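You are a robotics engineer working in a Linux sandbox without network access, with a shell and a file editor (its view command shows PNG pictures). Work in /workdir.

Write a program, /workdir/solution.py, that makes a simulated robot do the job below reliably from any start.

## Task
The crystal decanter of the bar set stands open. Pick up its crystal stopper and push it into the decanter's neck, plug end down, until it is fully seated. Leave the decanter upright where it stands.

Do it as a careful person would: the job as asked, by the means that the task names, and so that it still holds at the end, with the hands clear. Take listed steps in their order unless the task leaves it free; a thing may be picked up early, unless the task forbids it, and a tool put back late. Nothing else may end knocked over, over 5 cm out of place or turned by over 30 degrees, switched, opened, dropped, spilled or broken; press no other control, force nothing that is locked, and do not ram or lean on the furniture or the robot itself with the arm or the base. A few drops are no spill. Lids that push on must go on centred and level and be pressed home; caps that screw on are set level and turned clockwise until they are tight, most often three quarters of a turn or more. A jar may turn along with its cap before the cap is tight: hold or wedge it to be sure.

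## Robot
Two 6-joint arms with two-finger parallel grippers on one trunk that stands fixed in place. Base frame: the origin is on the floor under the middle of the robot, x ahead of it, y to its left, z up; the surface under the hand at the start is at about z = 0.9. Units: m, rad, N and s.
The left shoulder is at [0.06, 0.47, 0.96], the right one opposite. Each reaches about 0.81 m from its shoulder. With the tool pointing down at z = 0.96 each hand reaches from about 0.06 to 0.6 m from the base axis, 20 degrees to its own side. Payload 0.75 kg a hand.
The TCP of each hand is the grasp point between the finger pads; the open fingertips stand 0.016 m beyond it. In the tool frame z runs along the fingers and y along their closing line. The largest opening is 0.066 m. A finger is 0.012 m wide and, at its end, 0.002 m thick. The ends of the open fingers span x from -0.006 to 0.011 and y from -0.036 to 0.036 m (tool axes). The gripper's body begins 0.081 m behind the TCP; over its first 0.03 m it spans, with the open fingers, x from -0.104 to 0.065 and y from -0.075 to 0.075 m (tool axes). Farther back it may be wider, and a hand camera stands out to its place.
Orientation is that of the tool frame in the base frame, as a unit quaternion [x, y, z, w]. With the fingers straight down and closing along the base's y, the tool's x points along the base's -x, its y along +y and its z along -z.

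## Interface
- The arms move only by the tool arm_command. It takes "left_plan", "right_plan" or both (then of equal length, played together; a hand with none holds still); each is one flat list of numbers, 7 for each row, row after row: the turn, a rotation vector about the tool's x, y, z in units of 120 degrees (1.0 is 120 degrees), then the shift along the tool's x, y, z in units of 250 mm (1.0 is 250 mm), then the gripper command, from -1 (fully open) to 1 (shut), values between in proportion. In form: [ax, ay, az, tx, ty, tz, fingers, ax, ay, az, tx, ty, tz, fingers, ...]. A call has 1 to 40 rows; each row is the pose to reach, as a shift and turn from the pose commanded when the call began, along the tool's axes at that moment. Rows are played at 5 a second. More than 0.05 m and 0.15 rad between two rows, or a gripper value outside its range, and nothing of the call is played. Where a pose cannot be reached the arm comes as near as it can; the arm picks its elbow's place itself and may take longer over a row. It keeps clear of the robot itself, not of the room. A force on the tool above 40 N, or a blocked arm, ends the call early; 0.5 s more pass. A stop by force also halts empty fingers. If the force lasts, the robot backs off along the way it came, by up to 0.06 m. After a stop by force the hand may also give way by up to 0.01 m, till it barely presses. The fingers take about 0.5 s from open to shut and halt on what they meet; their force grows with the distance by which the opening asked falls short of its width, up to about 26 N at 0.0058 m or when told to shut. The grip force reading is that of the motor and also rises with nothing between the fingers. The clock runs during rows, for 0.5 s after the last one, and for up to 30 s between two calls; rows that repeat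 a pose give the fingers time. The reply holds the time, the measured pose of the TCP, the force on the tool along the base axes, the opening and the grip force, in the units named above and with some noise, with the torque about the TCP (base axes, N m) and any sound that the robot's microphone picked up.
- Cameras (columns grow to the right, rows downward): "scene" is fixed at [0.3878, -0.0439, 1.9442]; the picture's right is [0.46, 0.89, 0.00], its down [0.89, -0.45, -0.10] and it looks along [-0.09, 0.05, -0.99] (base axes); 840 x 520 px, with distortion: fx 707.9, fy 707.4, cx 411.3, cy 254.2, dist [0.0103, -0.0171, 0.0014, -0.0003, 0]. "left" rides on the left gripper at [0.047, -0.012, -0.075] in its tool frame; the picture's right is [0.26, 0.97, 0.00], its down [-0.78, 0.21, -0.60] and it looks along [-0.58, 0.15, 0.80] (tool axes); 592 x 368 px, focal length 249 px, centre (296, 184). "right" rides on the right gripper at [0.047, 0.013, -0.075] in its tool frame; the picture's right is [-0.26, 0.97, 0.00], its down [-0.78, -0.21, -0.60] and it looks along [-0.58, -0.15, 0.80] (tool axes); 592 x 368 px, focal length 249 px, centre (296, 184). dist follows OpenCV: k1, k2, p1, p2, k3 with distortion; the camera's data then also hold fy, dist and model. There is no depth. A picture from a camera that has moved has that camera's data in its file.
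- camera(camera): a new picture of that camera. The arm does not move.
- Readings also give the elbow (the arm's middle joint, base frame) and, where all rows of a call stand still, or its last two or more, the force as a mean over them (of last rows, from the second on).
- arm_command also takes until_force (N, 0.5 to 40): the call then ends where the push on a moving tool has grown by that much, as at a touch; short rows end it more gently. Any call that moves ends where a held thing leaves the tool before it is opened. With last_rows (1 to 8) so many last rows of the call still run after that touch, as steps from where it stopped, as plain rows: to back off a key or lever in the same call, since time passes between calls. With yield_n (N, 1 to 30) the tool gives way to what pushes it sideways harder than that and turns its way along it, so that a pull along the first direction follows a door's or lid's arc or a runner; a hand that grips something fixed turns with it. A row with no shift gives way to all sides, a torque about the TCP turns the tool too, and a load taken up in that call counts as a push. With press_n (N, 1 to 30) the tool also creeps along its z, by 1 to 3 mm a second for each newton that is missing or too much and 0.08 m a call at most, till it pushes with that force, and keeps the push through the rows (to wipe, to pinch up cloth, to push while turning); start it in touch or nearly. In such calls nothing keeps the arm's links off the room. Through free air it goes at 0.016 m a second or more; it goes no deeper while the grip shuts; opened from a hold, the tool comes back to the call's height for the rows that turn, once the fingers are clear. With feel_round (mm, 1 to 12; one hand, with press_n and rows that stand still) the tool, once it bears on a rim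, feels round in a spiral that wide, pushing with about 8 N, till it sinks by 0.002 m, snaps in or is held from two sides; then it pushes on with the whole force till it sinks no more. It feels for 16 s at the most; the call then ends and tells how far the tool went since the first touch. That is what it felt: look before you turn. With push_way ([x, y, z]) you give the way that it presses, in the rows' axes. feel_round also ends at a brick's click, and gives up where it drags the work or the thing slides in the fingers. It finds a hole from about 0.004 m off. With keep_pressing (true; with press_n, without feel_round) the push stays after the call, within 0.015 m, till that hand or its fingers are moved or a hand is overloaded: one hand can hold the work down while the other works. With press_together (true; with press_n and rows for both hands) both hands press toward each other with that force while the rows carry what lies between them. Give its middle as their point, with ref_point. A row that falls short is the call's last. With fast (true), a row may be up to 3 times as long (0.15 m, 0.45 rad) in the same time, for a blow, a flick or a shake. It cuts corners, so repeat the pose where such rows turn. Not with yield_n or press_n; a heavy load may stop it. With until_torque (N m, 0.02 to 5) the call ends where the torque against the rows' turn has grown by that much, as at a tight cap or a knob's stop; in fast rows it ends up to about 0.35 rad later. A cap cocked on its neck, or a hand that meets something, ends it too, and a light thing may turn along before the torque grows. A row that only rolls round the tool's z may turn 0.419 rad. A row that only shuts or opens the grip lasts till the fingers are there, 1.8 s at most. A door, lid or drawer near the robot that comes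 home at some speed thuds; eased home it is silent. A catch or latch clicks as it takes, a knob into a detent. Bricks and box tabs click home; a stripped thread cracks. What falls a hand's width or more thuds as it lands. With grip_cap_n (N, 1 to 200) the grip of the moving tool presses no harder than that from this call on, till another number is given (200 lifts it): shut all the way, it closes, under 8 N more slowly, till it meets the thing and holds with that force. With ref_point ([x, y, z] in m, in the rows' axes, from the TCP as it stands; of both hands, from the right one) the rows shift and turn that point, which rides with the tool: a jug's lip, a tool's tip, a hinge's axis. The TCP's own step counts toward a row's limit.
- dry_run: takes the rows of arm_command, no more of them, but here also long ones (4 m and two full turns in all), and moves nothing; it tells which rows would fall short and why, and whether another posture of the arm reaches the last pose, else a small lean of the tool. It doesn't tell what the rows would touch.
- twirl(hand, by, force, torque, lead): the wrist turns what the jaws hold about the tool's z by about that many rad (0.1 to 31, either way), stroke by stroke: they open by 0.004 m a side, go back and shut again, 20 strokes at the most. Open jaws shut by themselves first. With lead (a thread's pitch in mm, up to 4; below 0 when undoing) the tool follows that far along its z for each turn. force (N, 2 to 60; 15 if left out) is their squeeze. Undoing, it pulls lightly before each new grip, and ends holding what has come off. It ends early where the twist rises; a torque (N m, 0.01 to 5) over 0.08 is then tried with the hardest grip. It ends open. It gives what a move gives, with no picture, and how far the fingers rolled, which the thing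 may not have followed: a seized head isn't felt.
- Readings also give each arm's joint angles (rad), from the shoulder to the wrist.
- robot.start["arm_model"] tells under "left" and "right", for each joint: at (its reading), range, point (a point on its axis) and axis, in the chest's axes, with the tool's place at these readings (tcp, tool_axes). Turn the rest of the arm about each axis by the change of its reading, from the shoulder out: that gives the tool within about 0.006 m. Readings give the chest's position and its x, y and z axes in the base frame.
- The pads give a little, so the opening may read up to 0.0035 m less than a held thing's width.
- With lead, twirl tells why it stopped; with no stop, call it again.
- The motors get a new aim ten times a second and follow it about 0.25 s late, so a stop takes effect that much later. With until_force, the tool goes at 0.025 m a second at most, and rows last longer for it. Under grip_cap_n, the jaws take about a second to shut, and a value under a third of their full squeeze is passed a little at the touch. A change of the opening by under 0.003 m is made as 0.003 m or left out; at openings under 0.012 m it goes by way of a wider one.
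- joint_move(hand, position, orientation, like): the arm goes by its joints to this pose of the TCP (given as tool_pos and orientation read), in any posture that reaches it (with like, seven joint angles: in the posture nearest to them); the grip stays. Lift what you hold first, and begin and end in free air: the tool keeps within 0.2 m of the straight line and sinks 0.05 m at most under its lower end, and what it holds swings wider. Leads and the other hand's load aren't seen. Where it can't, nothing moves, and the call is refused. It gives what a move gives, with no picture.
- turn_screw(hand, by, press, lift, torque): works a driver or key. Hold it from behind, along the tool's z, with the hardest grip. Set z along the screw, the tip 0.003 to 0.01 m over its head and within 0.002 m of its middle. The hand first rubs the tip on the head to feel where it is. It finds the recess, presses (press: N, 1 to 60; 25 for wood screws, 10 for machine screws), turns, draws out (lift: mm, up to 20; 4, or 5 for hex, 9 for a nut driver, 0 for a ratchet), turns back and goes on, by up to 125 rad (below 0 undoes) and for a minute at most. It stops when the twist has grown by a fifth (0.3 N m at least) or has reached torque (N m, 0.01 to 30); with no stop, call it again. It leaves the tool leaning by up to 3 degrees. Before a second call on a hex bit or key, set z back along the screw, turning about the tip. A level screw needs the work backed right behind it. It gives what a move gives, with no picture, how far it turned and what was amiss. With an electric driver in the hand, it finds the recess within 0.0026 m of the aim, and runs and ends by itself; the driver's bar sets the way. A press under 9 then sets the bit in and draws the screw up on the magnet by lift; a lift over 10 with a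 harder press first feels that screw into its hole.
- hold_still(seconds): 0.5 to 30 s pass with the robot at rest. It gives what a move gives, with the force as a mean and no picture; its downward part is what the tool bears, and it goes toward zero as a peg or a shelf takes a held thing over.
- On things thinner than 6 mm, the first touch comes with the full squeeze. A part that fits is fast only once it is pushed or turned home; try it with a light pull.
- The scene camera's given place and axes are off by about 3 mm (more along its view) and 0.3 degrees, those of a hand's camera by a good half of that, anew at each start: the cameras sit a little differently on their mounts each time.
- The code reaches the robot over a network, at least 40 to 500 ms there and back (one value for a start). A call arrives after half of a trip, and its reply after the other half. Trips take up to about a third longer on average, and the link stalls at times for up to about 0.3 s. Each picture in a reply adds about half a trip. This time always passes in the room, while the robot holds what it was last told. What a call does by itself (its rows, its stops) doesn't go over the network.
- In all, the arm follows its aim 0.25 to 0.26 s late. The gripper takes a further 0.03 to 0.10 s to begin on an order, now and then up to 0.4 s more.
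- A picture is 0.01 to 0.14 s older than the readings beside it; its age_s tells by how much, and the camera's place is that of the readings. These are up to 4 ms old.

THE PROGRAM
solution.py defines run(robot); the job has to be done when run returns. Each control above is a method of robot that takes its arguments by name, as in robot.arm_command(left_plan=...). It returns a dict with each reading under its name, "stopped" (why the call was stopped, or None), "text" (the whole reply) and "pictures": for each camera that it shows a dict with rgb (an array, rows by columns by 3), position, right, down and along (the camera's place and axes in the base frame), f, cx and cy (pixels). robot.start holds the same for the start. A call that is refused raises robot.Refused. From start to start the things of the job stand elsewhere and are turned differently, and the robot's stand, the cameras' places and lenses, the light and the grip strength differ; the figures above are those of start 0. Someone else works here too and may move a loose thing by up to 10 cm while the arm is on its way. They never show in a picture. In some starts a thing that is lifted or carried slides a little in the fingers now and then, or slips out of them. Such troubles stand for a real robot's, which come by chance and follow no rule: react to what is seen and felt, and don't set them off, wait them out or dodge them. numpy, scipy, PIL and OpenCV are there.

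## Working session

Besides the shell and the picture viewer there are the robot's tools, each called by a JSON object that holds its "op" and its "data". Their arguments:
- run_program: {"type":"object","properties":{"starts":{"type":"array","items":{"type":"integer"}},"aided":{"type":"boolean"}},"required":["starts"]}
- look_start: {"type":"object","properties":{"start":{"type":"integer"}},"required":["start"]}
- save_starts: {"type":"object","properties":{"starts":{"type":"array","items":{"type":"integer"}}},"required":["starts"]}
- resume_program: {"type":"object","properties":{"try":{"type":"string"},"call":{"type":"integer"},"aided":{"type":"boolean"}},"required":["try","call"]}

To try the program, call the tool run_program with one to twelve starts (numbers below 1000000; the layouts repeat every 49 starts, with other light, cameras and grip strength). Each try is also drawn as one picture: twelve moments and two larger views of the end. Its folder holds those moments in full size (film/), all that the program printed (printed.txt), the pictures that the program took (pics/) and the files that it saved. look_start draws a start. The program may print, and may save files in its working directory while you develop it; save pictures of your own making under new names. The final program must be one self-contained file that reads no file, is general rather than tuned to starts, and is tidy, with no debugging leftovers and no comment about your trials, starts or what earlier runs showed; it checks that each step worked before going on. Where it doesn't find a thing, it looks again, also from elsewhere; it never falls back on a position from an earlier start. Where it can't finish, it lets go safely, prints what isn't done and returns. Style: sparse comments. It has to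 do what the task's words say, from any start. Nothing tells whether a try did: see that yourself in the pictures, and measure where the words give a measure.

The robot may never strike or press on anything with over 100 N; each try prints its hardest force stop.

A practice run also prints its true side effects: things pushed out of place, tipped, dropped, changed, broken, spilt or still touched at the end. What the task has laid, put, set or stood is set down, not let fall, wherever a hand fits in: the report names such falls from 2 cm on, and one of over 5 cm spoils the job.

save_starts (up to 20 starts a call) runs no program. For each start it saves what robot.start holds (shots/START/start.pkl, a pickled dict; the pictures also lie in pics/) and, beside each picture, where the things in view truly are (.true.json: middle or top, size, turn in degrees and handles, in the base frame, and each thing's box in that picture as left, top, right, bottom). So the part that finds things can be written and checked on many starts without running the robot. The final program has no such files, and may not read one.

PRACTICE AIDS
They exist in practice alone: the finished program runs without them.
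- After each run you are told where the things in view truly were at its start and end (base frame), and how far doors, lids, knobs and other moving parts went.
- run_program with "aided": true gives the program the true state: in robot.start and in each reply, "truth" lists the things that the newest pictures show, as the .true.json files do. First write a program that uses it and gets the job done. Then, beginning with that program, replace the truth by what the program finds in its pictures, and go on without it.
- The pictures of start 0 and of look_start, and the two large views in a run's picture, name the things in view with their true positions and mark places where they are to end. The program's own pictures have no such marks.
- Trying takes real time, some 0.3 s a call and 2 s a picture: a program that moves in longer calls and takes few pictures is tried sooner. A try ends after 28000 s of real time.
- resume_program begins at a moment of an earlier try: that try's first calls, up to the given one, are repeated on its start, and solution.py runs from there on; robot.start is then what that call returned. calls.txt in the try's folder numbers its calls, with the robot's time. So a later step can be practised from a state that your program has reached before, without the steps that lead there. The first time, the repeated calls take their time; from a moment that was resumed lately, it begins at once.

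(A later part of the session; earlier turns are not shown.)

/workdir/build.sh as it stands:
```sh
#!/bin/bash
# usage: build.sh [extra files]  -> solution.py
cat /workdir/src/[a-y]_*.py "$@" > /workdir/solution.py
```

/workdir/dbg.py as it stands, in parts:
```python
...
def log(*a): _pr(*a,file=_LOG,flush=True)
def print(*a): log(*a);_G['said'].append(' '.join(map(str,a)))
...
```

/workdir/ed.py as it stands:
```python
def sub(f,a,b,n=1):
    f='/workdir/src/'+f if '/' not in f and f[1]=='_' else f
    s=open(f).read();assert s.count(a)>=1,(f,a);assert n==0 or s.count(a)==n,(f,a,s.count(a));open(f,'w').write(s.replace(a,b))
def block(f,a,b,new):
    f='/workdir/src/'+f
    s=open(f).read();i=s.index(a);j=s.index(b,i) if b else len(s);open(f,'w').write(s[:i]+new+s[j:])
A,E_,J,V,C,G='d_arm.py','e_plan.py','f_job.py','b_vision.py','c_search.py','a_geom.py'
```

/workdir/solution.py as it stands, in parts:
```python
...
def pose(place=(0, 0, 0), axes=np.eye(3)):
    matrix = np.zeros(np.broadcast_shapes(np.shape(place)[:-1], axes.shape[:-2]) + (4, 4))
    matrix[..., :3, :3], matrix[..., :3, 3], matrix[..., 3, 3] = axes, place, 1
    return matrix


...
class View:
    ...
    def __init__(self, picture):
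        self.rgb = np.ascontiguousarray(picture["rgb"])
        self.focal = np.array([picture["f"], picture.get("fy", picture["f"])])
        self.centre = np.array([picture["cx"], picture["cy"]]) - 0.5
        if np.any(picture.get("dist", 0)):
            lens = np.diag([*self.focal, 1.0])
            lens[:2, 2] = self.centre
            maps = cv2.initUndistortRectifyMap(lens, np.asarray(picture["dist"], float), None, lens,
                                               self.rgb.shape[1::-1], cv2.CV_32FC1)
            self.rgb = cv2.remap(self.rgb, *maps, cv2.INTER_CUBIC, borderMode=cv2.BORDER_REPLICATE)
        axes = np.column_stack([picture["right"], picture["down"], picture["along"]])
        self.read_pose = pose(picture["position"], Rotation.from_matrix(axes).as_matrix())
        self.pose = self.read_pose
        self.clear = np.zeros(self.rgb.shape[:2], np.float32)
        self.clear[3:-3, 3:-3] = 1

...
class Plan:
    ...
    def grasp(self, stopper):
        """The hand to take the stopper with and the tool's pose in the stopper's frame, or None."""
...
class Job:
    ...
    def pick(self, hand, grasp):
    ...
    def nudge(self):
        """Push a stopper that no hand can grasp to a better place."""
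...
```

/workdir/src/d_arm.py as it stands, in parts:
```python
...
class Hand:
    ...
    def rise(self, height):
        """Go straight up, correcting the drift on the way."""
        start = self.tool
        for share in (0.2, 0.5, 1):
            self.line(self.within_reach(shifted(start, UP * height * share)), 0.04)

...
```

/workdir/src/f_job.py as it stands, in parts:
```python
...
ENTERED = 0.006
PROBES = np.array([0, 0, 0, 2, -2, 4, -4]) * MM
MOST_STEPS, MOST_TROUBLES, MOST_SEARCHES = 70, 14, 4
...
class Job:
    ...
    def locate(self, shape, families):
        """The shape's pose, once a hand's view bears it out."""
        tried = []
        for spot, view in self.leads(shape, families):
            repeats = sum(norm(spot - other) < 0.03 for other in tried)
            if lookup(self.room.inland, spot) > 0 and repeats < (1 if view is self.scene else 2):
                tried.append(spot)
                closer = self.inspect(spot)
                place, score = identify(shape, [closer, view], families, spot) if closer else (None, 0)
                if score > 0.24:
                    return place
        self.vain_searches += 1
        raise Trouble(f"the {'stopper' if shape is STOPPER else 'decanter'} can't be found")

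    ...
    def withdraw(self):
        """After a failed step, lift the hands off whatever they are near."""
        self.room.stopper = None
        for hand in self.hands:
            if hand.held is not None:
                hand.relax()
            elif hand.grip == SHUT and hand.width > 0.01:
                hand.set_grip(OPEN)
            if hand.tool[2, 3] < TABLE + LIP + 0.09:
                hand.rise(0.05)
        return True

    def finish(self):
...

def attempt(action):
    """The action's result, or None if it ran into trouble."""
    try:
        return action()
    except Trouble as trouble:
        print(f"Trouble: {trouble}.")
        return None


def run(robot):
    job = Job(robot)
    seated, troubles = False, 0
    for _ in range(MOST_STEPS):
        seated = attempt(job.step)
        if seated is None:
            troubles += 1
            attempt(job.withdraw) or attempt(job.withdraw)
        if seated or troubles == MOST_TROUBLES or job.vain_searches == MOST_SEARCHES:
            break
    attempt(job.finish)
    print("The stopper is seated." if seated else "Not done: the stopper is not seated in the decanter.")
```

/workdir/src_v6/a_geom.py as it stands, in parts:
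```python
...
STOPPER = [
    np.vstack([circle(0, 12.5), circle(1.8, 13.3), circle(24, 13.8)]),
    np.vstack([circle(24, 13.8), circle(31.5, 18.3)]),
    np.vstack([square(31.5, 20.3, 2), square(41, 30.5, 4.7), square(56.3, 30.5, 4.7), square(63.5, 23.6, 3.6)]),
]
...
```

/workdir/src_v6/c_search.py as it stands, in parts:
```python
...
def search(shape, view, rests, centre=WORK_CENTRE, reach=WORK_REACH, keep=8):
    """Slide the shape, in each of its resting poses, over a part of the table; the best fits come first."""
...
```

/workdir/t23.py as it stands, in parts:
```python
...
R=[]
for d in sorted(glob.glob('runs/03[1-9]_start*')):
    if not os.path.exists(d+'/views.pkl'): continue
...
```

```bash
cd /workdir && sed -i "s/runs\/03\[1-9\]_start/runs\/03[4-9]_start/" t23.py && python t23.py; for s in 89 91; do echo "#### $s"; tac runs/039_start$s/log.txt | awk '/== press/{f=1} f{print} /== insert/{if(f)exit}' | tac | grep -v tile | cut -c1-190; done
```

```text
run start right tilt along aside z tilt_true tilt_me placed tries
[[34.  59.   0.  49.7 -2.9 -0.7  0.9  0.   0.7  0.   2. ]
 [35.  62.   0.  50.1  2.8  0.8 -3.9  0.   0.3  0.   4. ]
 [35.  65.   1.  37.7  3.4 -0.9 -3.4  1.   0.4  1.   4. ]
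 [35.  69.   0.  44.7  9.7  1.2 -7.   1.   0.3  0.   7. ]
 [35.  70.   1.  40.2  1.9 -0.6 -2.2  0.   0.2  1.   7. ]
 [37.  72.   0.  49.9  1.4  0.4 -3.4  0.   2.6  0.   2. ]
 [37.  82.   1.  35.1  0.3  0.  -0.8  0.   0.2  1.   2. ]
 [37.  83.   1.  29.4  1.5 -0.5 -0.6  0.   0.3  1.   2. ]
 [39.  89.   1.  41.   0.4  0.  -0.5  2.   2.1  1.   2. ]
 [39.  91.   1.  40.1 -1.  -0.2  1.4  0.   0.2  1.   2. ]]
0 35 [46.9 -0.4 -0.2 -0.6  0.4  0.6] [4.6 1.5 0.5 1.  0.5 0.5] corr along,z -0.79 tilt -0.14
1 29 [39.6  0.4  0.  -0.7  0.6  0.5] [6.2 1.1 0.5 1.  0.6 0.4] corr along,z -0.88 tilt -0.44
[ 0 55  6  0  2  0  0  2]
[[-1.3  2.8 -2.1  1.  -1.2 -0.6 -1.3  0.9 -2.8  0.6 -1.4 -1.9  2.  -1.9  0.6 -1.7 -0.3  0.1  2.1  1.8 -0.6 -0.8 -2.7 -0.  -0.  -0.1  0.3  1.1 -1.6 -1.6 -0.2  0.8 -0.9  0.9 -1.  -0.8  2.1 -1.6 -0.8
  -0.7 -1.   0.4  0.3 -0.4  2.5  0.2  0.1  0.6 -0.6  0.8  1.6  0.4 -0.4 -0.1 -0.6]
 [-0.2 -0.2 -0.2 -0.6  0.1 -0.1  0.6  0.1 -0.3 -0.3 -0.7  0.3  1.  -0.4 -0.7 -0.8  0.3  0.   0.3 -0.2  1.   1.3 -0.5 -0.4  0.4 -0.   0.8 -0.4 -0.5  0.3  0.5 -0.7 -0.5  0.2 -0.1 -1.3 -0.3 -0.4 -0.5
  -0.3 -0.8 -0.5 -0.   0.3  0.9  0.3 -0.2  0.4  0.5  0.1  0.7  0.7 -0.4 -0.2 -1.1]]
#### 89
== insert t 90.0 call 50 right
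    TRUE sto [0.389, -0.204, 1.154] y-51.0 t30 dec [0.359, -0.136, 0.994] y124.0 t0
  look right placed [ 0.9 -0.5  1.2 -0.1 -0.1 -0.3] held 0.42 d [ 1.4 -0.2  2.5] [-0.6 -3.9 -0.3] at [ 383.2 -213.8 1127.7]
  fit insert D 0.31 [ 365.  -135.1  900. ] d [ 0.  -0.1  0.   0.   0.   0. ]
    TRUE sto [0.356, -0.136, 1.149] y-40.0 t0 dec [0.359, -0.136, 0.994] y124.0 t0
  look right - [0. 0. 0. 0. 0. 0.] held 0.35 d [0.1 0.2 0.1] [ 0.1 -0.2 -0. ] at [ 362.5 -135.  1119.6]
  fit line_up D 0.29 [ 365.6 -135.   900.8] d [0.6 0.1 0.8 0.  0.  0. ]
  fit line_up D 0.32 [ 366.4 -134.1  900.8] d [0.8 0.9 0.  0.  0.  0. ]
  settle 1 [ 0.3 -0.3 -0.9  0.2 -0.2  0.2]
    TRUE sto [0.36, -0.136, 1.13] y-41.0 t2 dec [0.359, -0.136, 0.994] y124.0 t0
  look right - [0. 0. 0. 0. 0. 0.] held 0.34 d [ 1.4 -0.2  1.3] [ 0.3 -1.9  0.4] at [ 367.3 -133.8 1100.3]
  fit line_up D 0.33 [ 366.  -134.4  900.8] d [-0.4 -0.3  0.1  0.   0.   0. ]
  fit line_up D 0.45 [ 366.5 -133.8  900.8] d [0.5 0.6 0.  0.  0.  0. ]
  settle 2 [-0.7  0.4 -1.5  0.   0.1  0.4]
    call 60 t 106.6 [0.3603, -0.1405, 1.1417] [7.7, 7.5, 12.5] 0.0605 
    call 61 t 108.6 [0.3602, -0.1402, 1.1415] [1.4, 0.4, 15.6] 0.0605 
    TRUE sto [0.36, -0.135, 1.131] y-40.0 t1 dec [0.359, -0.136, 0.994] y124.0 t0
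  look right - [0. 0. 0. 0. 0. 0.] held 0.38 d [ 0.  -0.  -0.2] [-0.2 -0.   0. ] at [ 366.5 -134.2 1102. ]
  fit line_up D 0.39 [ 365.6 -134.6  901.8] d [-0.1 -0.2  0.   0.   0.   0. ]
  settle 3 [ 1.6  0.4  1.6 -0.   0.2 -0.1]
    call 67 t 116.0 [0.3588, -0.1405, 1.131] [11.7, 11.4, 7.1] 0.0605 
== press t 116.0 call 67 right
#### 91
== insert t 145.0 call 70 right
    TRUE sto [0.355, -0.105, 1.156] y-129.0 t20 dec [0.41, -0.143, 0.994] y-36.0 t0
  look right placed [ 0.2 -0.5  0.3 -0.  -0.   0. ] held 0.38 d [-0.  -0.1 -0.2] [-0.7 -0.1 -0.3] at [ 350.8 -114.1 1127.9]
  fit insert D 0.42 [ 415.  -144.3  900. ] d [-0.1  0.1  0.   0.   0.   0. ]
    TRUE sto [0.412, -0.144, 1.149] y-141.0 t0 dec [0.41, -0.143, 0.994] y-36.0 t0
  look right - [0. 0. 0. 0. 0. 0.] held 0.31 d [0.1 0.2 0.4] [ 0.2  0.2 -0.4] at [ 416.1 -145.9 1119.9]
  fit line_up D 0.40 [ 414.8 -144.2  900.5] d [-0.2  0.1  0.5  0.   0.   0. ]
  fit line_up D 0.21 [ 415.3 -144.1  900.5] d [0.5 0.2 0.  0.  0.  0. ]
  settle 3 [ 2.5  0.4  0.1 -0.2  0.4 -0. ]
    TRUE sto [0.41, -0.143, 1.129] y-141.0 t0 dec [0.41, -0.143, 0.994] y-36.0 t0
  look right - [0. 0. 0. 0. 0. 0.] held 0.30 d [ 0.  -0.1  0. ] [ 0.  -0.3  0.1] at [ 413.6 -145.  1099.8]
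  fit line_up D 0.37 [ 415.1 -144.3  900.7] d [-0.3 -0.2  0.3  0.   0.   0. ]
  fit line_up D 0.40 [ 416.  -144.   900.7] d [0.9 0.3 0.  0.  0.  0. ]
  settle 3 [ 0.9 -0.6  0.7  0.1  0.2 -0. ]
    call 83 t 166.3 [0.4132, -0.1397, 1.1404] [10.0, 9.9, 11.8] 0.0604 
    call 84 t 168.4 [0.4129, -0.1393, 1.1402] [1.6, 1.1, 10.0] 0.0604 
    TRUE sto [0.408, -0.143, 1.134] y-140.0 t5 dec [0.41, -0.143, 0.994] y-36.0 t0
  look right - [0. 0. 0. 0. 0. 0.] held 0.33 d [ 1.7 -0.1  1.3] [ 0.3 -4.7  0.4] at [ 413.7 -143.3 1104.5]
  fit line_up D 0.27 [ 411.6 -146.1  904.1] d [-1.4 -0.3  0.   0.   0.   0. ]
  settle 2 [-0.5  0.7 -0.3 -0.1  0.  -0.2]
    call 89 t 175.9 [0.4117, -0.1381, 1.1295] [13.2, 13.2, 6.9] 0.0604 
== press t 175.9 call 89 right
```

{"op": "run_program", "data": {"starts": [1001,2345,7777,10010,24680,54321,100003,250017,400123,654321,808080,999983], "aided": true}}

```text
start 1001: the program ran to its end; ended at 141 s after 73 calls; force stops 0; side effects: none; picture: runs/040_start1001/film.png
truly, at the start (base frame, m): crystal decanter middle [0.446, -0.105, 0.994], turned 105.0 degrees; crystal stopper middle [0.38, 0.2, 0.932], turned -90.0 degrees; sticky notes middle [0.535, 0.405, 0.905], turned -108.0 degrees; felt buffing block middle [0.575, 0.515, 0.916], turned -15.0 degrees; stoneware mug middle [0.632, 0.293, 0.955], turned -90.0 degrees
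truly, at the end (base frame, m): crystal decanter middle [0.446, -0.105, 0.994], turned 105.0 degrees; sticky notes middle [0.535, 0.405, 0.905], turned -108.0 degrees; crystal stopper middle [0.446, -0.105, 1.099], turned -135.0 degrees; felt buffing block middle [0.575, 0.515, 0.916], turned -15.0 degrees
truly, parts that move: tablet lid turns from 0 (shut) to 126 (open) degrees: 126.5 at the start, 126.5 to 126.5 on the way, 126.5 at the end
sur; picL; setL; picR; insR; v; preR; on_; The stopper is seated. | ([0.446, -0.105, 1.099], 0)

start 2345: the program ran to its end; ended at 130 s after 72 calls; force stops 0; side effects: none; picture: runs/040_start2345/film.png
truly, at the start (base frame, m): crystal decanter middle [0.41, -0.143, 0.994], turned -36.0 degrees; crystal stopper middle [0.38, 0.2, 0.932], turned -90.0 degrees; sticky notes middle [0.535, 0.405, 0.905], turned -108.0 degrees; felt buffing block middle [0.575, 0.515, 0.916], turned -15.0 degrees; stoneware mug middle [0.632, 0.293, 0.955], turned -90.0 degrees
truly, at the end (base frame, m): crystal decanter middle [0.41, -0.143, 0.994], turned -36.0 degrees; crystal stopper middle [0.41, -0.143, 1.099], turned -141.0 degrees; sticky notes middle [0.535, 0.405, 0.905], turned -108.0 degrees; felt buffing block middle [0.575, 0.515, 0.916], turned -15.0 degrees
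truly, parts that move: tablet lid turns from 0 (shut) to 126 (open) degrees: 126.5 at the start, 126.5 to 126.5 on the way, 126.5 at the end
sur; picL; setL; picR; insR; v; preR; on_; The stopper is seated. | ([0.41, -0.143, 1.099], 0)

start 7777: the program ran to its end; ended at 275 s after 119 calls; force stops 0; side effects: none; picture: runs/040_start7777/film.png
truly, at the start (base frame, m): crystal decanter middle [0.373, -0.159, 0.994], turned 156.0 degrees; sticky notes middle [0.535, 0.355, 0.905], turned -108.0 degrees; felt buffing block middle [0.575, 0.465, 0.916], turned -15.0 degrees; crystal stopper middle [0.38, 0.15, 0.932], turned -90.0 degrees; cut glass tumbler middle [0.628, -0.274, 0.958], turned -69.0 degrees; leather coaster middle [0.63, -0.275, 0.911], turned -90.0 degrees
truly, at the end (base frame, m): crystal decanter middle [0.373, -0.159, 0.994], turned 156.0 degrees; crystal stopper middle [0.373, -0.159, 1.099], turned -136.0 degrees; sticky notes middle [0.535, 0.355, 0.905], turned -108.0 degrees; felt buffing block middle [0.575, 0.465, 0.916], turned -15.0 degrees
truly, parts that move: tablet lid turns from 0 (shut) to 126 (open) degrees: 126.5 at the start, 126.5 to 126.5 on the way, 126.5 at the end; glass cleaner trigger turns from 0 (shut) to 20 (open) degrees: -0 at the start, -0 to -0 on the way, -0 at the end
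sur; picL; setL; picR; insR; v; preR; on_; The stopper is seated. | ([0.373, -0.159, 1.099], 0)

start 10010: the program ran to its end; ended at 91 s after 44 calls; force stops 0; side effects: none; picture: runs/040_start10010/film.png
truly, at the start (base frame, m): crystal decanter middle [0.383, -0.056, 0.994], turned -68.0 degrees; crystal stopper middle [0.38, 0.1, 0.932], turned -90.0 degrees; felt buffing block middle [0.575, 0.415, 0.916], turned -15.0 degrees; sticky notes middle [0.535, 0.305, 0.905], turned -108.0 degrees; granite tooling slab middle [0.605, 0.625, 0.92], turned -90.0 degrees
truly, at the end (base frame, m): crystal decanter middle [0.383, -0.056, 0.994], turned -68.0 degrees; felt buffing block middle [0.575, 0.415, 0.916], turned -15.0 degrees; sticky notes middle [0.535, 0.305, 0.905], turned -108.0 degrees; crystal stopper middle [0.383, -0.056, 1.099], turned -60.0 degrees
truly, parts that move: tablet lid turns from 0 (shut) to 126 (open) degrees: 126.5 at the start, 126.5 to 126.5 on the way, 126.5 at the end
sur; picL; insL; v; preL; on_; The stopper is seated. | ([0.383, -0.056, 1.099], 0)

start 24680: the program ran to its end; ended at 211 s after 102 calls; force stops 0; side effects: none; picture: runs/040_start24680/film.png
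truly, at the start (base frame, m): crystal decanter middle [0.349, -0.157, 0.994], turned -65.0 degrees; sticky notes middle [0.535, 0.355, 0.905], turned -108.0 degrees; felt buffing block middle [0.575, 0.465, 0.916], turned -15.0 degrees; crystal stopper middle [0.38, 0.15, 0.932], turned -90.0 degrees; cut glass tumbler middle [0.628, -0.274, 0.958], turned -69.0 degrees; leather coaster middle [0.63, -0.275, 0.911], turned -90.0 degrees; leather coaster middle [0.63, -0.067, 0.911], turned -90.0 degrees
truly, at the end (base frame, m): crystal decanter middle [0.349, -0.157, 0.994], turned -65.0 degrees; crystal stopper middle [0.349, -0.157, 1.099], turned 134.0 degrees; sticky notes middle [0.535, 0.355, 0.905], turned -108.0 degrees; felt buffing block middle [0.575, 0.465, 0.916], turned -15.0 degrees
truly, parts that move: tablet lid turns from 0 (shut) to 126 (open) degrees: 126.5 at the start, 126.5 to 126.5 on the way, 126.5 at the end; escape key slides from 0 (shut) to 2 (open) mm: -0 at the start, -0 to -0 on the way, -0 at the end; dim key slides from 0 (shut) to 2 (open) mm: -0 at the start, -0 to -0 on the way, -0 at the end; bright key slides from 0 (shut) to 2 (open) mm: -0 at the start, -0 to -0 on the way, -0 at the end; find key slides from 0 (shut) to 2 (open) mm: -0 at the start, -0 to -0 on the way, -0 at the end
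sur; picL; setL; Trouble: the stopper slipped out of the fingers.; sur; picL; setL; picR; insR; v; preR; on_; The stopper is seated. | ([0.349, -0.157, 1.099], 0)

start 54321: the program ran to its end; ended at 97 s after 44 calls; force stops 0; side effects: none; picture: runs/040_start54321/film.png
truly, at the start (base frame, m): crystal decanter middle [0.436, 0.05, 0.994], turned 72.0 degrees; crystal stopper middle [0.48, 0.15, 0.932], turned -90.0 degrees
truly, at the end (base frame, m): crystal decanter middle [0.436, 0.05, 0.994], turned 73.0 degrees
truly, parts that move: tablet lid turns from 0 (shut) to 126 (open) degrees: 126.5 at the start, 126.5 to 126.5 on the way, 126.5 at the end
sur; picL; insL; v; preL; on_; The stopper is seated. | ([0.436, 0.05, 1.099], 0)

start 100003: the program ran to its end; ended at 138 s after 72 calls; force stops 0; side effects: none; picture: runs/040_start100003/film.png
truly, at the start (base frame, m): crystal decanter middle [0.434, -0.085, 0.994], turned -3.0 degrees; crystal stopper middle [0.43, 0.1, 0.932], turned -90.0 degrees; felt buffing block middle [0.625, 0.415, 0.916], turned -15.0 degrees; sticky notes middle [0.585, 0.305, 0.905], turned -108.0 degrees
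truly, at the end (base frame, m): crystal decanter middle [0.434, -0.085, 0.994], turned -3.0 degrees; crystal stopper middle [0.434, -0.085, 1.099], turned -46.0 degrees
truly, parts that move: tablet lid turns from 0 (shut) to 126 (open) degrees: 126.5 at the start, 126.5 to 126.5 on the way, 126.5 at the end
sur; picL; setL; picR; insR; v; preR; on_; The stopper is seated. | ([0.434, -0.085, 1.099], 0)

start 250017: the program ran to its end; ended at 107 s after 50 calls; force stops 0; side effects: none; picture: runs/040_start250017/film.png
truly, at the start (base frame, m): crystal decanter middle [0.377, -0.092, 0.994], turned -83.0 degrees; crystal stopper middle [0.43, 0.2, 0.932], turned -90.0 degrees; sticky notes middle [0.585, 0.405, 0.905], turned -108.0 degrees; felt buffing block middle [0.625, 0.515, 0.916], turned -15.0 degrees
truly, at the end (base frame, m): crystal decanter middle [0.377, -0.092, 0.994], turned -83.0 degrees; crystal stopper middle [0.377, -0.092, 1.099], turned -60.0 degrees; sticky notes middle [0.585, 0.405, 0.905], turned -108.0 degrees
truly, parts that move: tablet lid turns from 0 (shut) to 126 (open) degrees: 126.5 at the start, 126.5 to 126.5 on the way, 126.5 at the end
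sur; picL; insL; v; preL; on_; The stopper is seated. | ([0.377, -0.092, 1.099], 0)

start 400123: the program ran to its end; ended at 134 s after 74 calls; force stops 0; side effects: none; picture: runs/040_start400123/film.png
truly, at the start (base frame, m): crystal decanter middle [0.513, -0.08, 0.994], turned 98.0 degrees; crystal stopper middle [0.48, 0.15, 0.932], turned -90.0 degrees; sticky notes middle [0.635, 0.355, 0.905], turned -108.0 degrees; felt buffing block middle [0.675, 0.465, 0.916], turned -15.0 degrees
truly, at the end (base frame, m): crystal decanter middle [0.513, -0.08, 0.994], turned 98.0 degrees
truly, parts that move: tablet lid turns from 0 (shut) to 126 (open) degrees: 126.5 at the start, 126.5 to 126.5 on the way, 126.5 at the end
sur; picL; setL; picR; insR; v; preR; on_; The stopper is seated. | ([0.513, -0.08, 1.099], 0)

start 654321: the program ran to its end; ended at 180 s after 77 calls; force stops 0; side effects: none; picture: runs/040_start654321/film.png
truly, at the start (base frame, m): crystal decanter middle [0.446, -0.082, 0.994], turned -115.0 degrees; crystal stopper middle [0.48, 0.2, 0.932], turned -90.0 degrees
truly, at the end (base frame, m): crystal decanter middle [0.446, -0.082, 0.994], turned -116.0 degrees; crystal stopper middle [0.446, -0.082, 1.099], turned -130.0 degrees
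truly, parts that move: tablet lid turns from 0 (shut) to 126 (open) degrees: 126.5 at the start, 126.5 to 126.5 on the way, 126.5 at the end
sur; picL; setL; picR; insR; v; preR; on_; The stopper is seated. | ([0.446, -0.082, 1.099], 0)

start 808080: the program ran to its end; ended at 359 s after 182 calls; force stops 0; side effects: none; picture: runs/040_start808080/film.png
truly, at the start (base frame, m): crystal decanter middle [0.446, -0.105, 0.994], turned 105.0 degrees; sticky notes middle [0.535, 0.405, 0.905], turned -108.0 degrees; crystal stopper middle [0.38, 0.2, 0.932], turned -90.0 degrees; felt buffing block middle [0.575, 0.515, 0.916], turned -15.0 degrees; stoneware mug middle [0.632, 0.293, 0.955], turned -90.0 degrees
truly, at the end (base frame, m): crystal decanter middle [0.446, -0.105, 0.994], turned 105.0 degrees; crystal stopper middle [0.446, -0.105, 1.099], turned 45.0 degrees; sticky notes middle [0.535, 0.405, 0.905], turned -108.0 degrees; felt buffing block middle [0.575, 0.515, 0.916], turned -15.0 degrees
truly, parts that move: tablet lid turns from 0 (shut) to 126 (open) degrees: 126.5 at the start, 126.5 to 126.5 on the way, 126.5 at the end
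sur; picL; setL; picR; insR; Trouble: the stopper slipped out of the fingers.; sur; picR; insR; v; v; v; v; v; v; v; v; v; v; v; v; v; preR; on_; The stopper is seated. | ([0.446, -0.105, 1.099], 0)

start 999983: the program ran to its end; ended at 137 s after 69 calls; force stops 0; side effects: none; picture: runs/040_start999983/film.png
truly, at the start (base frame, m): crystal decanter middle [0.359, -0.136, 0.994], turned 124.0 degrees; crystal stopper middle [0.43, 0.1, 0.932], turned -90.0 degrees; felt buffing block middle [0.625, 0.415, 0.916], turned -15.0 degrees; sticky notes middle [0.585, 0.305, 0.905], turned -108.0 degrees
truly, at the end (base frame, m): crystal decanter middle [0.359, -0.136, 0.994], turned 124.0 degrees; crystal stopper middle [0.359, -0.136, 1.099], turned -25.0 degrees
truly, parts that move: tablet lid turns from 0 (shut) to 126 (open) degrees: 126.5 at the start, 126.5 to 126.5 on the way, 126.5 at the end
sur; picL; setL; picR; insR; v; preR; on_; The stopper is seated. | ([0.359, -0.136, 1.099], 0)
```

```bash
cd /workdir && grep -v tile runs/040_start7777/log.txt | grep -E "==|search|identify|look|Trouble" | cut -c1-200 | head -70
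```

```text
== survey t None call 0
  search 1.9s [('0.27', [368.0, -167.0], 0), ('0.18', [362.0, -168.0], 0), ('0.16', [702.0, 300.0], 0), ('0.15', [702.0, 299.0], 0)]
  look right placed [-13.6   1.8   8.2   2.2  -0.1   4.1]
  identify D [ 367.5 -167.3 1004. ] ['0.24'] [ 368.4 -166.6 1004. ] 0
  look left NOT PLACED [0. 0. 0. 0. 0. 0.]
  look left NOT PLACED [0. 0. 0. 0. 0. 0.]
  look left placed [-1.7 -5.2 -1.2 -0.5  1.7  3.2]
  search 1.4s [('0.24', [617.0, -70.0], 0), ('0.19', [641.0, -68.0], 0), ('0.17', [699.0, -134.0], 0), ('0.16', [703.0, -141.0], 0)]
  look right NOT PLACED [0. 0. 0. 0. 0. 0.]
  look right NOT PLACED [0. 0. 0. 0. 0. 0.]
  identify D [ 617.1  -70.4 1004. ] ['0.00'] [ 600.   -83.2 1004. ] 0
  look right NOT PLACED [0. 0. 0. 0. 0. 0.]
  look left NOT PLACED [0. 0. 0. 0. 0. 0.]
  identify D [ 641.4  -68.3 1004. ] ['0.00'] [ 637.9  -69.9 1004. ] 0
  look right NOT PLACED [0. 0. 0. 0. 0. 0.]
  look right placed [ 4.2 -5.9 -0.3  0.5 -0.3 -0.5]
  search 1.9s [('0.26', [640.0, 87.0], 0), ('0.25', [639.0, 85.0], 0), ('0.22', [698.0, 481.0], 0), ('0.21', [665.0, 103.0], 0)]
  look left NOT PLACED [0. 0. 0. 0. 0. 0.]
  look right NOT PLACED [0. 0. 0. 0. 0. 0.]
  identify D [ 640.4   87.3 1004. ] ['0.08'] [ 673.5  108.  1004. ] 0
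  look left NOT PLACED [0. 0. 0. 0. 0. 0.]
  look right NOT PLACED [0. 0. 0. 0. 0. 0.]
  identify D [ 638.7   85.5 1004. ] ['0.08'] [ 673.   107.3 1004. ] 0
  look left NOT PLACED [0. 0. 0. 0. 0. 0.]
  look left NOT PLACED [0. 0. 0. 0. 0. 0.]
  identify D [ 698.5  481.2 1004. ] ['0.00'] [ 688.5  515.6 1004. ] 0
  look left placed [-0.   0.4 -0.1  0.1 -0.2 -0.1]
  search 2.4s [('0.19', [719.0, 298.0], 0), ('0.18', [677.0, 99.0], 0), ('0.17', [677.0, 101.0], 0), ('0.17', [681.0, 97.0], 0)]
  look left NOT PLACED [0. 0. 0. 0. 0. 0.]
  look left NOT PLACED [0. 0. 0. 0. 0. 0.]
  look left NOT PLACED [0. 0. 0. 0. 0. 0.]
  look right placed [-3.4 -0.2 -1.1  0.2  0.2  0.4]
  search 1.4s [('0.26', [371.0, -166.0], 0), ('0.21', [666.0, 96.0], 0), ('0.20', [629.0, 77.0], 0), ('0.20', [719.0, 189.0], 0)]
  look right placed [ 0.8  0.1 -0.  -0.  -0.1 -0.1]
  identify D [ 371.2 -166.4 1004. ] ['0.26'] [ 371.  -165.8 1004. ] 0
  search 4.1s [('0.46', [377.0, 143.0], 0), ('0.30', [375.0, 184.0], 66), ('0.24', [356.0, 119.0], 66), ('0.20', [659.0, 191.0], 66)]
  look left placed [ 0.7 -0.3 -0.2  0.1 -0.1  0.1]
  identify S [376.8 143.3 948.7] ['0.42', '0.15', '0.17', '0.17', '0.18'] [377.  143.1 948.7] 0
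== pick t 163.6 call 59 left (array([ 0. ,  0. , 48.7]), 155)
  look left placed [ 0.4  0.3  1.1  0.  -0.2  0. ]
  look left placed [-0.2  0.1  0.2 -0.   0.1  0.1]
  look left - [0. 0. 0. 0. 0. 0.]
  look left - [0. 0. 0. 0. 0. 0.] held 0.45 d [0.3 1.1 0.1] [ 0.2  0.1 -0.2] at [373.8 147.7 931.9]
== set_down t 184.7 call 72 left (array([370.,  90., 900.]), 0)
  look left placed [ 0.  -0.9  0.9 -0.1 -0.  -0.1] held 0.43 d [-0.   0.3  0.4] [ 0.2 -0.1 -0.2] at [370.9  88.8 960. ]
== pick t 204.8 call 83 right (array([ 0. ,  0. , 48.7]), 140)
  look right placed [ 1.2 -0.5 -2.4 -0.3  0.1 -0.1]
  look right placed [ 0.2 -0.1 -0.1 -0.   0.  -0. ]
  look right - [0. 0. 0. 0. 0. 0.]
  look right - [0. 0. 0. 0. 0. 0.] held 0.40 d [-1.9  0.4  1. ] [-0.4 -0.4 -0.2] at [370.7  89.9 923.3]
== insert t 232.4 call 97 right
  look right placed [-0.   0.1  0.1  0.  -0.   0. ] held 0.36 d [-0.3 -0.1  0.2] [0.1 0.3 0.3] at [ 363.1 -251.1 1131.2]
  look right - [0. 0. 0. 0. 0. 0.] held 0.31 d [0.1 0.  0.5] [ 0.1 -0.3 -0.3] at [ 371.7 -165.2 1118.6]
  look right - [0. 0. 0. 0. 0. 0.] held 0.30 d [-0.   0.1 -0.1] [-0.1  0.  -0.2] at [ 370.1 -163.8 1101.7]
== press t 254.1 call 108 right
== on_decanter t 267.6 call 115
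  look right placed [ 0.1 -0.5  0.1  0.  -0.  -0.1]
```

```bash
cd /workdir && s=808080; tac runs/040_start$s/log.txt | awk '/== press/{f=1} f{print} /== insert/{if(f)exit}' | tac | cut -c1-170; cat tiles.py
```

```text
== insert t 251.6 call 115 right
    TRUE sto [0.345, -0.071, 1.151] y54.0 t4 dec [0.446, -0.105, 0.994] y105.0 t0
    TRUE sto [0.345, -0.071, 1.152] y54.0 t4 dec [0.446, -0.105, 0.994] y105.0 t0
  look right placed [ 0.3 -0.1  0.4  0.1 -0.1 -0.1] held 0.33 d [ 0.2 -0.1 -0.2] [-0.3 -0.5  0.6] at [ 345.7  -76.8 1121.8]
   tile 23 pic 46
  fit insert D 0.29 [ 453.4 -110.4  900. ] d [ 2.  -1.3  0.   0.   0.   0. ]
   tile 24 pic 46
    TRUE sto [0.449, -0.107, 1.152] y45.0 t1 dec [0.446, -0.105, 0.994] y105.0 t0
  look right - [0. 0. 0. 0. 0. 0.] held 0.29 d [ 0.   0.3 -0. ] [-0.2  1.2 -0.5] at [ 451.6 -112.  1122.4]
   tile 25 pic 47
  fit line_up D 0.26 [ 453.4 -109.9  900.1] d [0.  0.5 0.1 0.  0.  0. ]
   tile 26 pic 47
  fit line_up D 0.22 [ 451.6 -108.4  900.1] d [-1.8  1.5  0.   0.   0.   0. ]
   tile 27 pic 47
  settle 3 [ 0.3  0.6 -0.  -0.3 -0.1 -0.1]
    TRUE sto [0.449, -0.103, 1.128] y45.0 t3 dec [0.446, -0.105, 0.994] y105.0 t0
  look right - [0. 0. 0. 0. 0. 0.] held 0.32 d [ 1.4 -0.1  1.6] [ 0.1 -2.8  0.1] at [ 452.7 -106.5 1098.9]
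   tile 28 pic 48
  fit line_up D 0.25 [ 450.7 -108.7  900.9] d [-0.9 -0.4  0.8  0.   0.   0. ]
   tile 29 pic 48
  fit line_up D 0.27 [ 452.2 -106.9  900.9] d [1.5 1.8 0.  0.  0.  0. ]
   tile 30 pic 48
  settle 3 [-1.9  0.1 -0.6 -0.4 -0.4  0.4]
    call 129 t 277.7 [0.4511, -0.1026, 1.1355] [11.8, 9.8, 10.7] 0.0605 
    call 130 t 279.7 [0.4509, -0.1031, 1.1356] [-0.6, -2.4, 6.8] 0.0605 
    TRUE sto [0.448, -0.103, 1.132] y45.0 t1 dec [0.446, -0.105, 0.994] y105.0 t0
  look right - [0. 0. 0. 0. 0. 0.] held 0.34 d [ 0.  -0.1  0.3] [0.3 0.1 0.1] at [ 451.2 -108.  1103. ]
   tile 31 pic 49
  fit line_up D 0.25 [ 450.8 -106.5  903. ] d [0.1 1.5 0.  0.  0.  0. ]
   tile 32 pic 49
  settle 3 [ 2.9 -0.2  2.6 -0.2  0.8  0.2]
    call 136 t 287.4 [0.4494, -0.1025, 1.1355] [16.1, 14.5, 13.4] 0.0605 
    call 137 t 289.2 [0.4495, -0.1023, 1.1355] [11.5, 10.3, 20.0] 0.0605 
    TRUE sto [0.447, -0.101, 1.137] y45.0 t1 dec [0.446, -0.105, 0.994] y105.0 t0
  look right - [0. 0. 0. 0. 0. 0.] held 0.33 d [-0.  -0.   0.1] [-0.1 -0.1 -0.1] at [ 450.6 -105.8 1108. ]
   tile 33 pic 50
  fit line_up D 0.22 [ 451.  -106.1  902.7] d [-0.   0.2  0.   0.   0.   0. ]
   tile 34 pic 50
  settle 2 [ 0.8 -0.4  1.9  0.   0.3  0.1]
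    call 142 t 296.1 [0.4487, -0.103, 1.1353] [13.4, 13.2, 15.6] 0.0605 
    call 143 t 297.9 [0.4486, -0.1031, 1.1352] [11.2, 7.8, 18.8] 0.0605 
    TRUE sto [0.445, -0.101, 1.134] y45.0 t0 dec [0.446, -0.105, 0.994] y105.0 t0
  look right - [0. 0. 0. 0. 0. 0.] held 0.32 d [ 0. -0.  0.] [-0.2 -0.1 -0.1] at [ 448.4 -105.4 1104.7]
   tile 35 pic 51
  fit line_up D 0.22 [ 451.3 -106.4  902.4] d [ 0.1 -0.4  0.   0.   0.   0. ]
   tile 36 pic 51
  settle 2 [-0.2  0.1  0.5 -0.2 -0.1 -0.1]
    call 148 t 304.7 [0.4513, -0.1021, 1.1355] [16.0, 12.8, 15.7] 0.0605 
    call 149 t 306.5 [0.4511, -0.1022, 1.1356] [3.4, 1.2, 10.6] 0.0605 
    TRUE sto [0.447, -0.103, 1.131] y45.0 t0 dec [0.446, -0.105, 0.994] y105.0 t0
  look right - [0. 0. 0. 0. 0. 0.] held 0.31 d [ 0.2  0.2 -0.3] [-0.3  0.8  0. ] at [ 448.8 -108.  1101.9]
   tile 37 pic 52
  fit line_up D 0.25 [ 451.6 -106.3  902.7] d [0.5 0.3 0.  0.  0.  0. ]
   tile 38 pic 52
  settle 3 [ 1.5  0.1  0.8  0.1 -0.  -0.2]
    call 155 t 314.4 [0.4484, -0.1047, 1.1352] [15.8, 15.9, 12.0] 0.0605 
    call 156 t 316.2 [0.4485, -0.1046, 1.1351] [12.4, 9.9, 16.7] 0.0605 
    TRUE sto [0.446, -0.102, 1.139] y45.0 t2 dec [0.446, -0.105, 0.994] y105.0 t0
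  look right - [0. 0. 0. 0. 0. 0.] held 0.32 d [-0.2 -0.1  0.3] [ 0.4 -0.7  0. ] at [ 449.  -106.5 1109.7]
   tile 39 pic 53
  fit line_up D 0.22 [ 451.5 -106.3  902.4] d [-0.3 -0.2  0.   0.   0.   0. ]
   tile 40 pic 53
  settle 3 [-0.2  1.  -0.1 -0.1  0.  -0. ]
    call 162 t 324.6 [0.452, -0.0996, 1.1355] [14.8, 14.2, 16.2] 0.0605 
    call 163 t 326.4 [0.4519, -0.0996, 1.1356] [14.3, 11.4, 22.8] 0.0605 
    TRUE sto [0.446, -0.103, 1.132] y45.0 t0 dec [0.446, -0.105, 0.994] y105.0 t0
  look right - [0. 0. 0. 0. 0. 0.] held 0.34 d [ 0.3  0.1 -0.4] [-0.5  0.9 -0.1] at [ 447.6 -108.  1102.8]
   tile 41 pic 54
  fit line_up D 0.25 [ 450.9 -106.4  902.8] d [-0.3  0.1  0.   0.   0.   0. ]
   tile 42 pic 54
  settle 3 [-0.5  0.5 -1.  -0.2 -0.2  0.2]
    call 169 t 334.5 [0.4475, -0.1056, 1.1249] [16.3, 15.5, 10.7] 0.0605 
== press t 334.5 call 169 right
import sys,numpy as np
from PIL import Image
T=[]
for a in sys.argv[1:]:
    if 'start' in a: im=np.array(Image.open(f'/workdir/runs/{a}/fits.jpg'));continue
    i=int(a);T.append(im[i//4*276:i//4*276+276,i%4*444:i%4*444+444])
c=min(3,len(T));T+=[T[0]*0]*(-len(T)%c)
Image.fromarray(np.vstack([np.hstack(T[i:i+c]) for i in range(0,len(T),c)])).save('/workdir/pics/a.jpg',quality=88)
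```

```bash
cd /workdir && python tiles.py 040_start808080 24 26 27 29 30 36; cat > t32.py <<'E'
import glob,re,numpy as np
T=[];F=[]
for d in sorted(glob.glob('runs/03[4-9]_*')+glob.glob('runs/04*')):
    dec=None
    for l in open(d+'/log.txt'):
        m=re.search(r'dec \[([-\d.]+), ([-\d.]+), ([-\d.]+)\]',l)
        if m: dec=np.array([float(x) for x in m.groups()])*1000
        m=re.search(r"identify D .*\['([-\d.]+)'\] \[\s*([-\d.]+)\s+([-\d.]+)",l)
        if m and dec is not None and dec[2]>990:
            s,x,y=map(float,m.groups());(T if np.hypot(x-dec[0],y-dec[1])<14 else F).append((s,d[5:],round(x),round(y)))
print(len(T),sorted(T)[:14]);print(len(F),sorted(F)[::-1][:8])
E
python t32.py
```

```text
111 [(0.21, '040_start808080', 451, -106), (0.23, '034_start56', 408, -82), (0.23, '034_start58', 399, 11), (0.23, '039_start99', 381, -58), (0.23, '040_start808080', 451, -110), (0.24, '040_start7777', 368, -167), (0.25, '040_start808080', 451, -109), (0.26, '036_start72', 470, -17), (0.26, '039_start99', 381, -58), (0.26, '040_start7777', 371, -166), (0.27, '034_start57', 470, 50), (0.27, '035_start70', 447, -103), (0.27, '036_start70', 448, -103), (0.27, '036_start70', 448, -102)]
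13 [(0.08, '040_start808080', 487, -68), (0.08, '040_start7777', 674, 108), (0.08, '040_start7777', 673, 107), (0.06, '040_start808080', 662, -305), (0.05, '039_start99', 603, -343), (0.0, '040_start808080', 654, -128), (0.0, '040_start808080', 546, -10), (0.0, '040_start7777', 688, 516)]
```

View /workdir/pics/a.jpg

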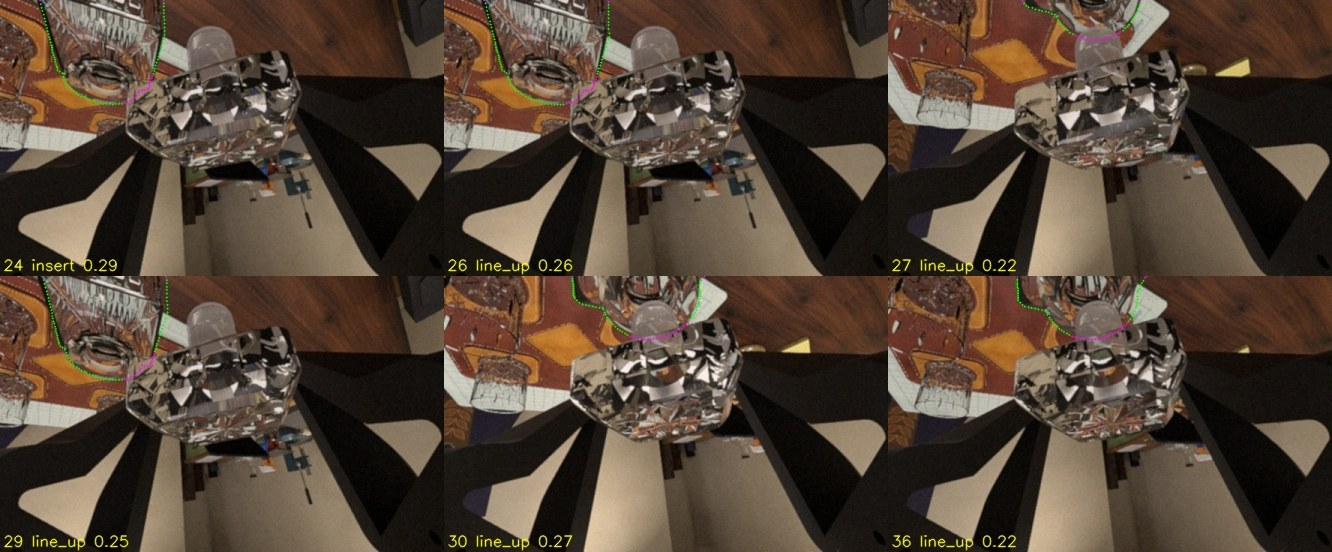

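```bash
cd /workdir && cat > /tmp/e.py <<'E'
from ed import *
sub(J,'if score > 0.24:\n                    return place','if score > (0.24 if shape is STOPPER else 0.18):\n                    return place')
sub(J,'[0, 0, 0, 2, -2, 4, -4]','[0, 0, 0, 2, -2, 4, -4, 6, -6]')
sub(J,'''                hand.rise(0.05)
        return True
''','''                hand.rise(0.05)
''')
block(J,'def attempt(action):','def run(robot)','''def attempt(action, tries=1):
    """The action's result, or None if it ran into trouble each time."""
    for _ in range(tries):
        try:
            return action()
        except Trouble as trouble:
            print(f"Trouble: {trouble}.")
    return None


''')
sub(J,'attempt(job.withdraw) or attempt(job.withdraw)','attempt(job.withdraw, tries=2)')
sub(J,'attempt(job.finish)','attempt(job.finish, tries=3)')
E
PYTHONPATH=. python /tmp/e.py; sed -n '/def insert/,$p' src/f_job.py; cat > t33.py <<'E'
import glob,re,numpy as np
T=[];F=[]
for d in sorted(glob.glob('runs/03[2-9]_*')+glob.glob('runs/04*')):
    sto=None
    for l in open(d+'/log.txt'):
        m=re.search(r'sto \[([-\d.]+), ([-\d.]+), ([-\d.]+)\] y\S+ t(\d+)',l)
        if m: sto=np.array([float(x) for x in m.groups()])*(1000,1000,1000,1)
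        m=re.search(r"identify S .*\] \[(.*)\] \[\s*([-\d.]+)\s+([-\d.]+).*\] (\d+)",l)
        if m and sto is not None:
            s=max(float(x) for x in re.findall(r"[-\d.]+",m.group(1)));x,y,t=map(float,m.groups()[1:])
            (T if np.hypot(x-sto[0],y-sto[1])<30 else F).append((s,d[5:],round(x),round(y),t,sto[3]))
print(len(T));[print(t) for t in sorted(T)[:6]];print(len(F));[print(f) for f in sorted(F)[::-1][:6]]
E
python t33.py
```

```text
    def insert(self, hand):
        """Bring the plug over the mouth and lower it gently into the neck."""
        room, views = self.room, []
        mouth = room.insertion(hand, hand.held)[1]

        def aim(rise, offset=0.0):
            onward = -hand.tool[:3, 0] * (1, 1, 0)
            place = room.decanter[:3, 3] + UP * (LIP + rise) + onward / norm(onward) * offset
            return pose(place, mouth[:3, :3]) @ inv(hand.held)

        def line_up(rise, offset=0.0):
            views.append(hand.look())
            if not hand.hold_seen:
                raise Trouble("the stopper sits askew in the fingers")
            if len(views) <= 3:
                room.decanter = fit_shape(DECANTER, views, room.decanter, freedoms(2, 2, 2))[0]
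            place, score = fit_shape(DECANTER, views[-1:], room.decanter, freedoms(2, 2))
            if score > 0.2:
                room.decanter = place
            hand.settle(aim(rise, offset), np.diag([1, 1, 0.3]), tries=3)

        self.travel(hand, room.sighting(hand, aim(0.03)))
        self.watch()
        views.append(hand.look(self.scene))
        room.decanter, score = fit_shape(DECANTER, views, room.decanter, freedoms(4, 4, 0 if views[0].placed else 3))
        if score < 0.18:
            room.decanter = None
            raise Trouble("the decanter is not where it was")
        cost, mouth = room.insertion(hand, hand.held)
        if not (hand.hold_seen and np.isfinite(cost)):
            raise Trouble("the stopper has turned in the fingers")
        self.near_mouth = True
        self.move(hand, aim(0.027))
        line_up(HOVER)
        for offset in PROBES:
            line_up(0.006, offset)
            for _ in range(2):
                hand.line(aim(-0.012, offset), 0.015, touching=True)
                if room.depth(hand.load) >= ENTERED:
                    return
            # The plug rests on the lip, whose height tells how far off the lip is along the line of sight.
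            sight = room.decanter[:3, 3] + UP * LIP - views[-1].pose[:3, 3]
            higher = np.clip(hand.load[2, 3] + 0.0007 - room.decanter[2, 3] - LIP, -0.003, 0.006)
            room.decanter = shifted(room.decanter, sight * higher / sight[2])
            hand.line(aim(HOVER), 0.03)
        room.decanter = None
        raise Trouble("the plug did not find the mouth")

    def press(self, hand):
        """Push the plug home till it snaps, let go, and look at it."""
        room = self.room
        hand.line(shifted(hand.tool, UP * min(room.depth(hand.load) - SEAT_DEPTH - 0.004, -0.004)), 0.02, touching=True)
        gliding = min(hand.push, 13)
        for force in (13, 18, 22):
            hand.bear_down(gliding + force)
            if self.link.snapped or room.depth(hand.load) > SEAT_DEPTH + 0.007:
                break
        if not self.link.snapped:
            room.decanter = None
            raise Trouble("the plug did not snap home")
        self.release(hand)
        room.stopper = self.on_decanter()

    def withdraw(self):
        """After a failed step, lift the hands off whatever they are near."""
        self.room.stopper = None
        for hand in self.hands:
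            if hand.held is not None:
                hand.relax()
            elif hand.grip == SHUT and hand.width > 0.01:
                hand.set_grip(OPEN)
            if hand.tool[2, 3] < TABLE + LIP + 0.09:
                hand.rise(0.05)

    def finish(self):
        if self.holder:
            self.set_down(self.holder, self.taken_from)
        for hand in self.hands:
            self.park(hand)

    def step(self):
        """Do what is due next; True once the stopper is seated."""
        room, hand = self.room, self.holder
        self.watch()
        if hand is None:
            if room.stopper is None or room.decanter is None:
                self.survey()
            if self.link.snapped and room.depth(room.stopper) > SEAT_DEPTH - 0.008:
                return True
            self.plan = Plan(room, self.hands)
            grasp = self.plan.grasp(room.stopper)
            self.pick(*grasp) if grasp else self.nudge()
        elif room.decanter is None or not hand.hold_seen:
            self.set_down(hand, self.taken_from)
        elif (stand := self.plan.stand(hand)) is not None:
            self.set_down(hand, stand)
        else:
            self.insert(hand)
            self.press(hand)
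        return False


def attempt(action, tries=1):
    """The action's result, or None if it ran into trouble each time."""
    for _ in range(tries):
        try:
            return action()
        except Trouble as trouble:
            print(f"Trouble: {trouble}.")
    return None


def run(robot):
    job = Job(robot)
    seated, troubles = False, 0
    for _ in range(MOST_STEPS):
        seated = attempt(job.step)
        if seated is None:
            troubles += 1
            attempt(job.withdraw, tries=2)
        if seated or troubles == MOST_TROUBLES or job.vain_searches == MOST_SEARCHES:
            break
    attempt(job.finish, tries=3)
    print("The stopper is seated." if seated else "Not done: the stopper is not seated in the decanter.")
128
(0.31, '032_start41', 446, 69, 66.0, np.float64(65.0))
(0.31, '038_start117', 358, 68, 90.0, np.float64(90.0))
(0.34, '038_start117', 352, 70, 90.0, np.float64(90.0))
(0.35, '039_start89', 437, 102, 0.0, np.float64(0.0))
(0.35, '040_start24680', 410, 88, 66.0, np.float64(65.0))
(0.36, '032_start45', 376, 106, 0.0, np.float64(0.0))
1
(0.2, '035_start69', 675, -367, 56.0, np.float64(0.0))
```

```bash
cd /workdir && cat > /tmp/e.py <<'E'
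from ed import *
sub(J,'''            grasp = self.plan.grasp(room.stopper)
            self.pick(*grasp) if grasp else self.nudge()
''','''            if grasp := self.plan.grasp(room.stopper):
                self.pick(*grasp)
            else:
                self.nudge()
''')
sub(V,'''        self.read_pose = pose(picture["position"], Rotation.from_matrix(axes).as_matrix())
        self.pose = self.read_pose
''','''        self.pose, self.placed = pose(picture["position"], Rotation.from_matrix(axes).as_matrix()), False
''')
E
grep -n read_pose src/*.py dbg*.py; PYTHONPATH=. python /tmp/e.py; ./build.sh; python - <<'E'
import ast,re,collections
s=open('/workdir/solution.py').read();t=ast.parse(s)
print(len(s.splitlines()),'lines; long:',[i for i,l in enumerate(s.splitlines(),1) if len(l)>120])
c=collections.Counter(re.findall(r'[A-Za-z_]\w*',s))
names={n.name for n in ast.walk(t) if isinstance(n,(ast.FunctionDef,ast.ClassDef))}|{n.id for n in ast.walk(t) if isinstance(n,ast.Name)}|{n.attr for n in ast.walk(t) if isinstance(n,ast.Attribute) and isinstance(n.ctx,ast.Store)}|{a.arg for n in ast.walk(t) if isinstance(n,ast.arguments) for a in n.args}
import builtins
print('once:',[n for n in names if c[n]==1 and not hasattr(builtins,n)])
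print([l.strip() for l in s.splitlines() if l.strip().startswith('#') and '----' not in l])
print(re.findall(r'open\(|truth|pickle|json|import \w+',s))
E
```

```text
src/b_vision.py:31:        self.read_pose = pose(picture["position"], Rotation.from_matrix(axes).as_matrix())
src/b_vision.py:32:        self.pose = self.read_pose
1359 lines; long: []
once: []
['# Convex parts, with the origin in the middle of the foot.', "# The outline of an open finger as the hand's camera sees it, in the tool frame.", '# Upright; on its top; on the plug and an edge of the head; on a side of the head; on the plug and a corner.', '# Half the dead band that friction gives each joint, and how far gravity lets each sink (rad).', "# Spread of the errors in the six joint readings, the arm's place and the camera's turn; their drift between looks.", '# Spheres (x, y, z, radius) round an open finger, and round the gripper with its camera and the wrist.', "# The commanded pose can't be read, but in free air the arm rests within its dead band.", '# The stopper in the tool frame, for each angle between its axis and the fingers.', '# The plug rests on the lip, whose height tells how far off the lip is along the line of sight.']
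['import copy', 'import itertools', 'import re', 'import namedtuple', 'import cached_property', 'import cv2', 'import numpy', 'import least_squares', 'import Rotation']
```

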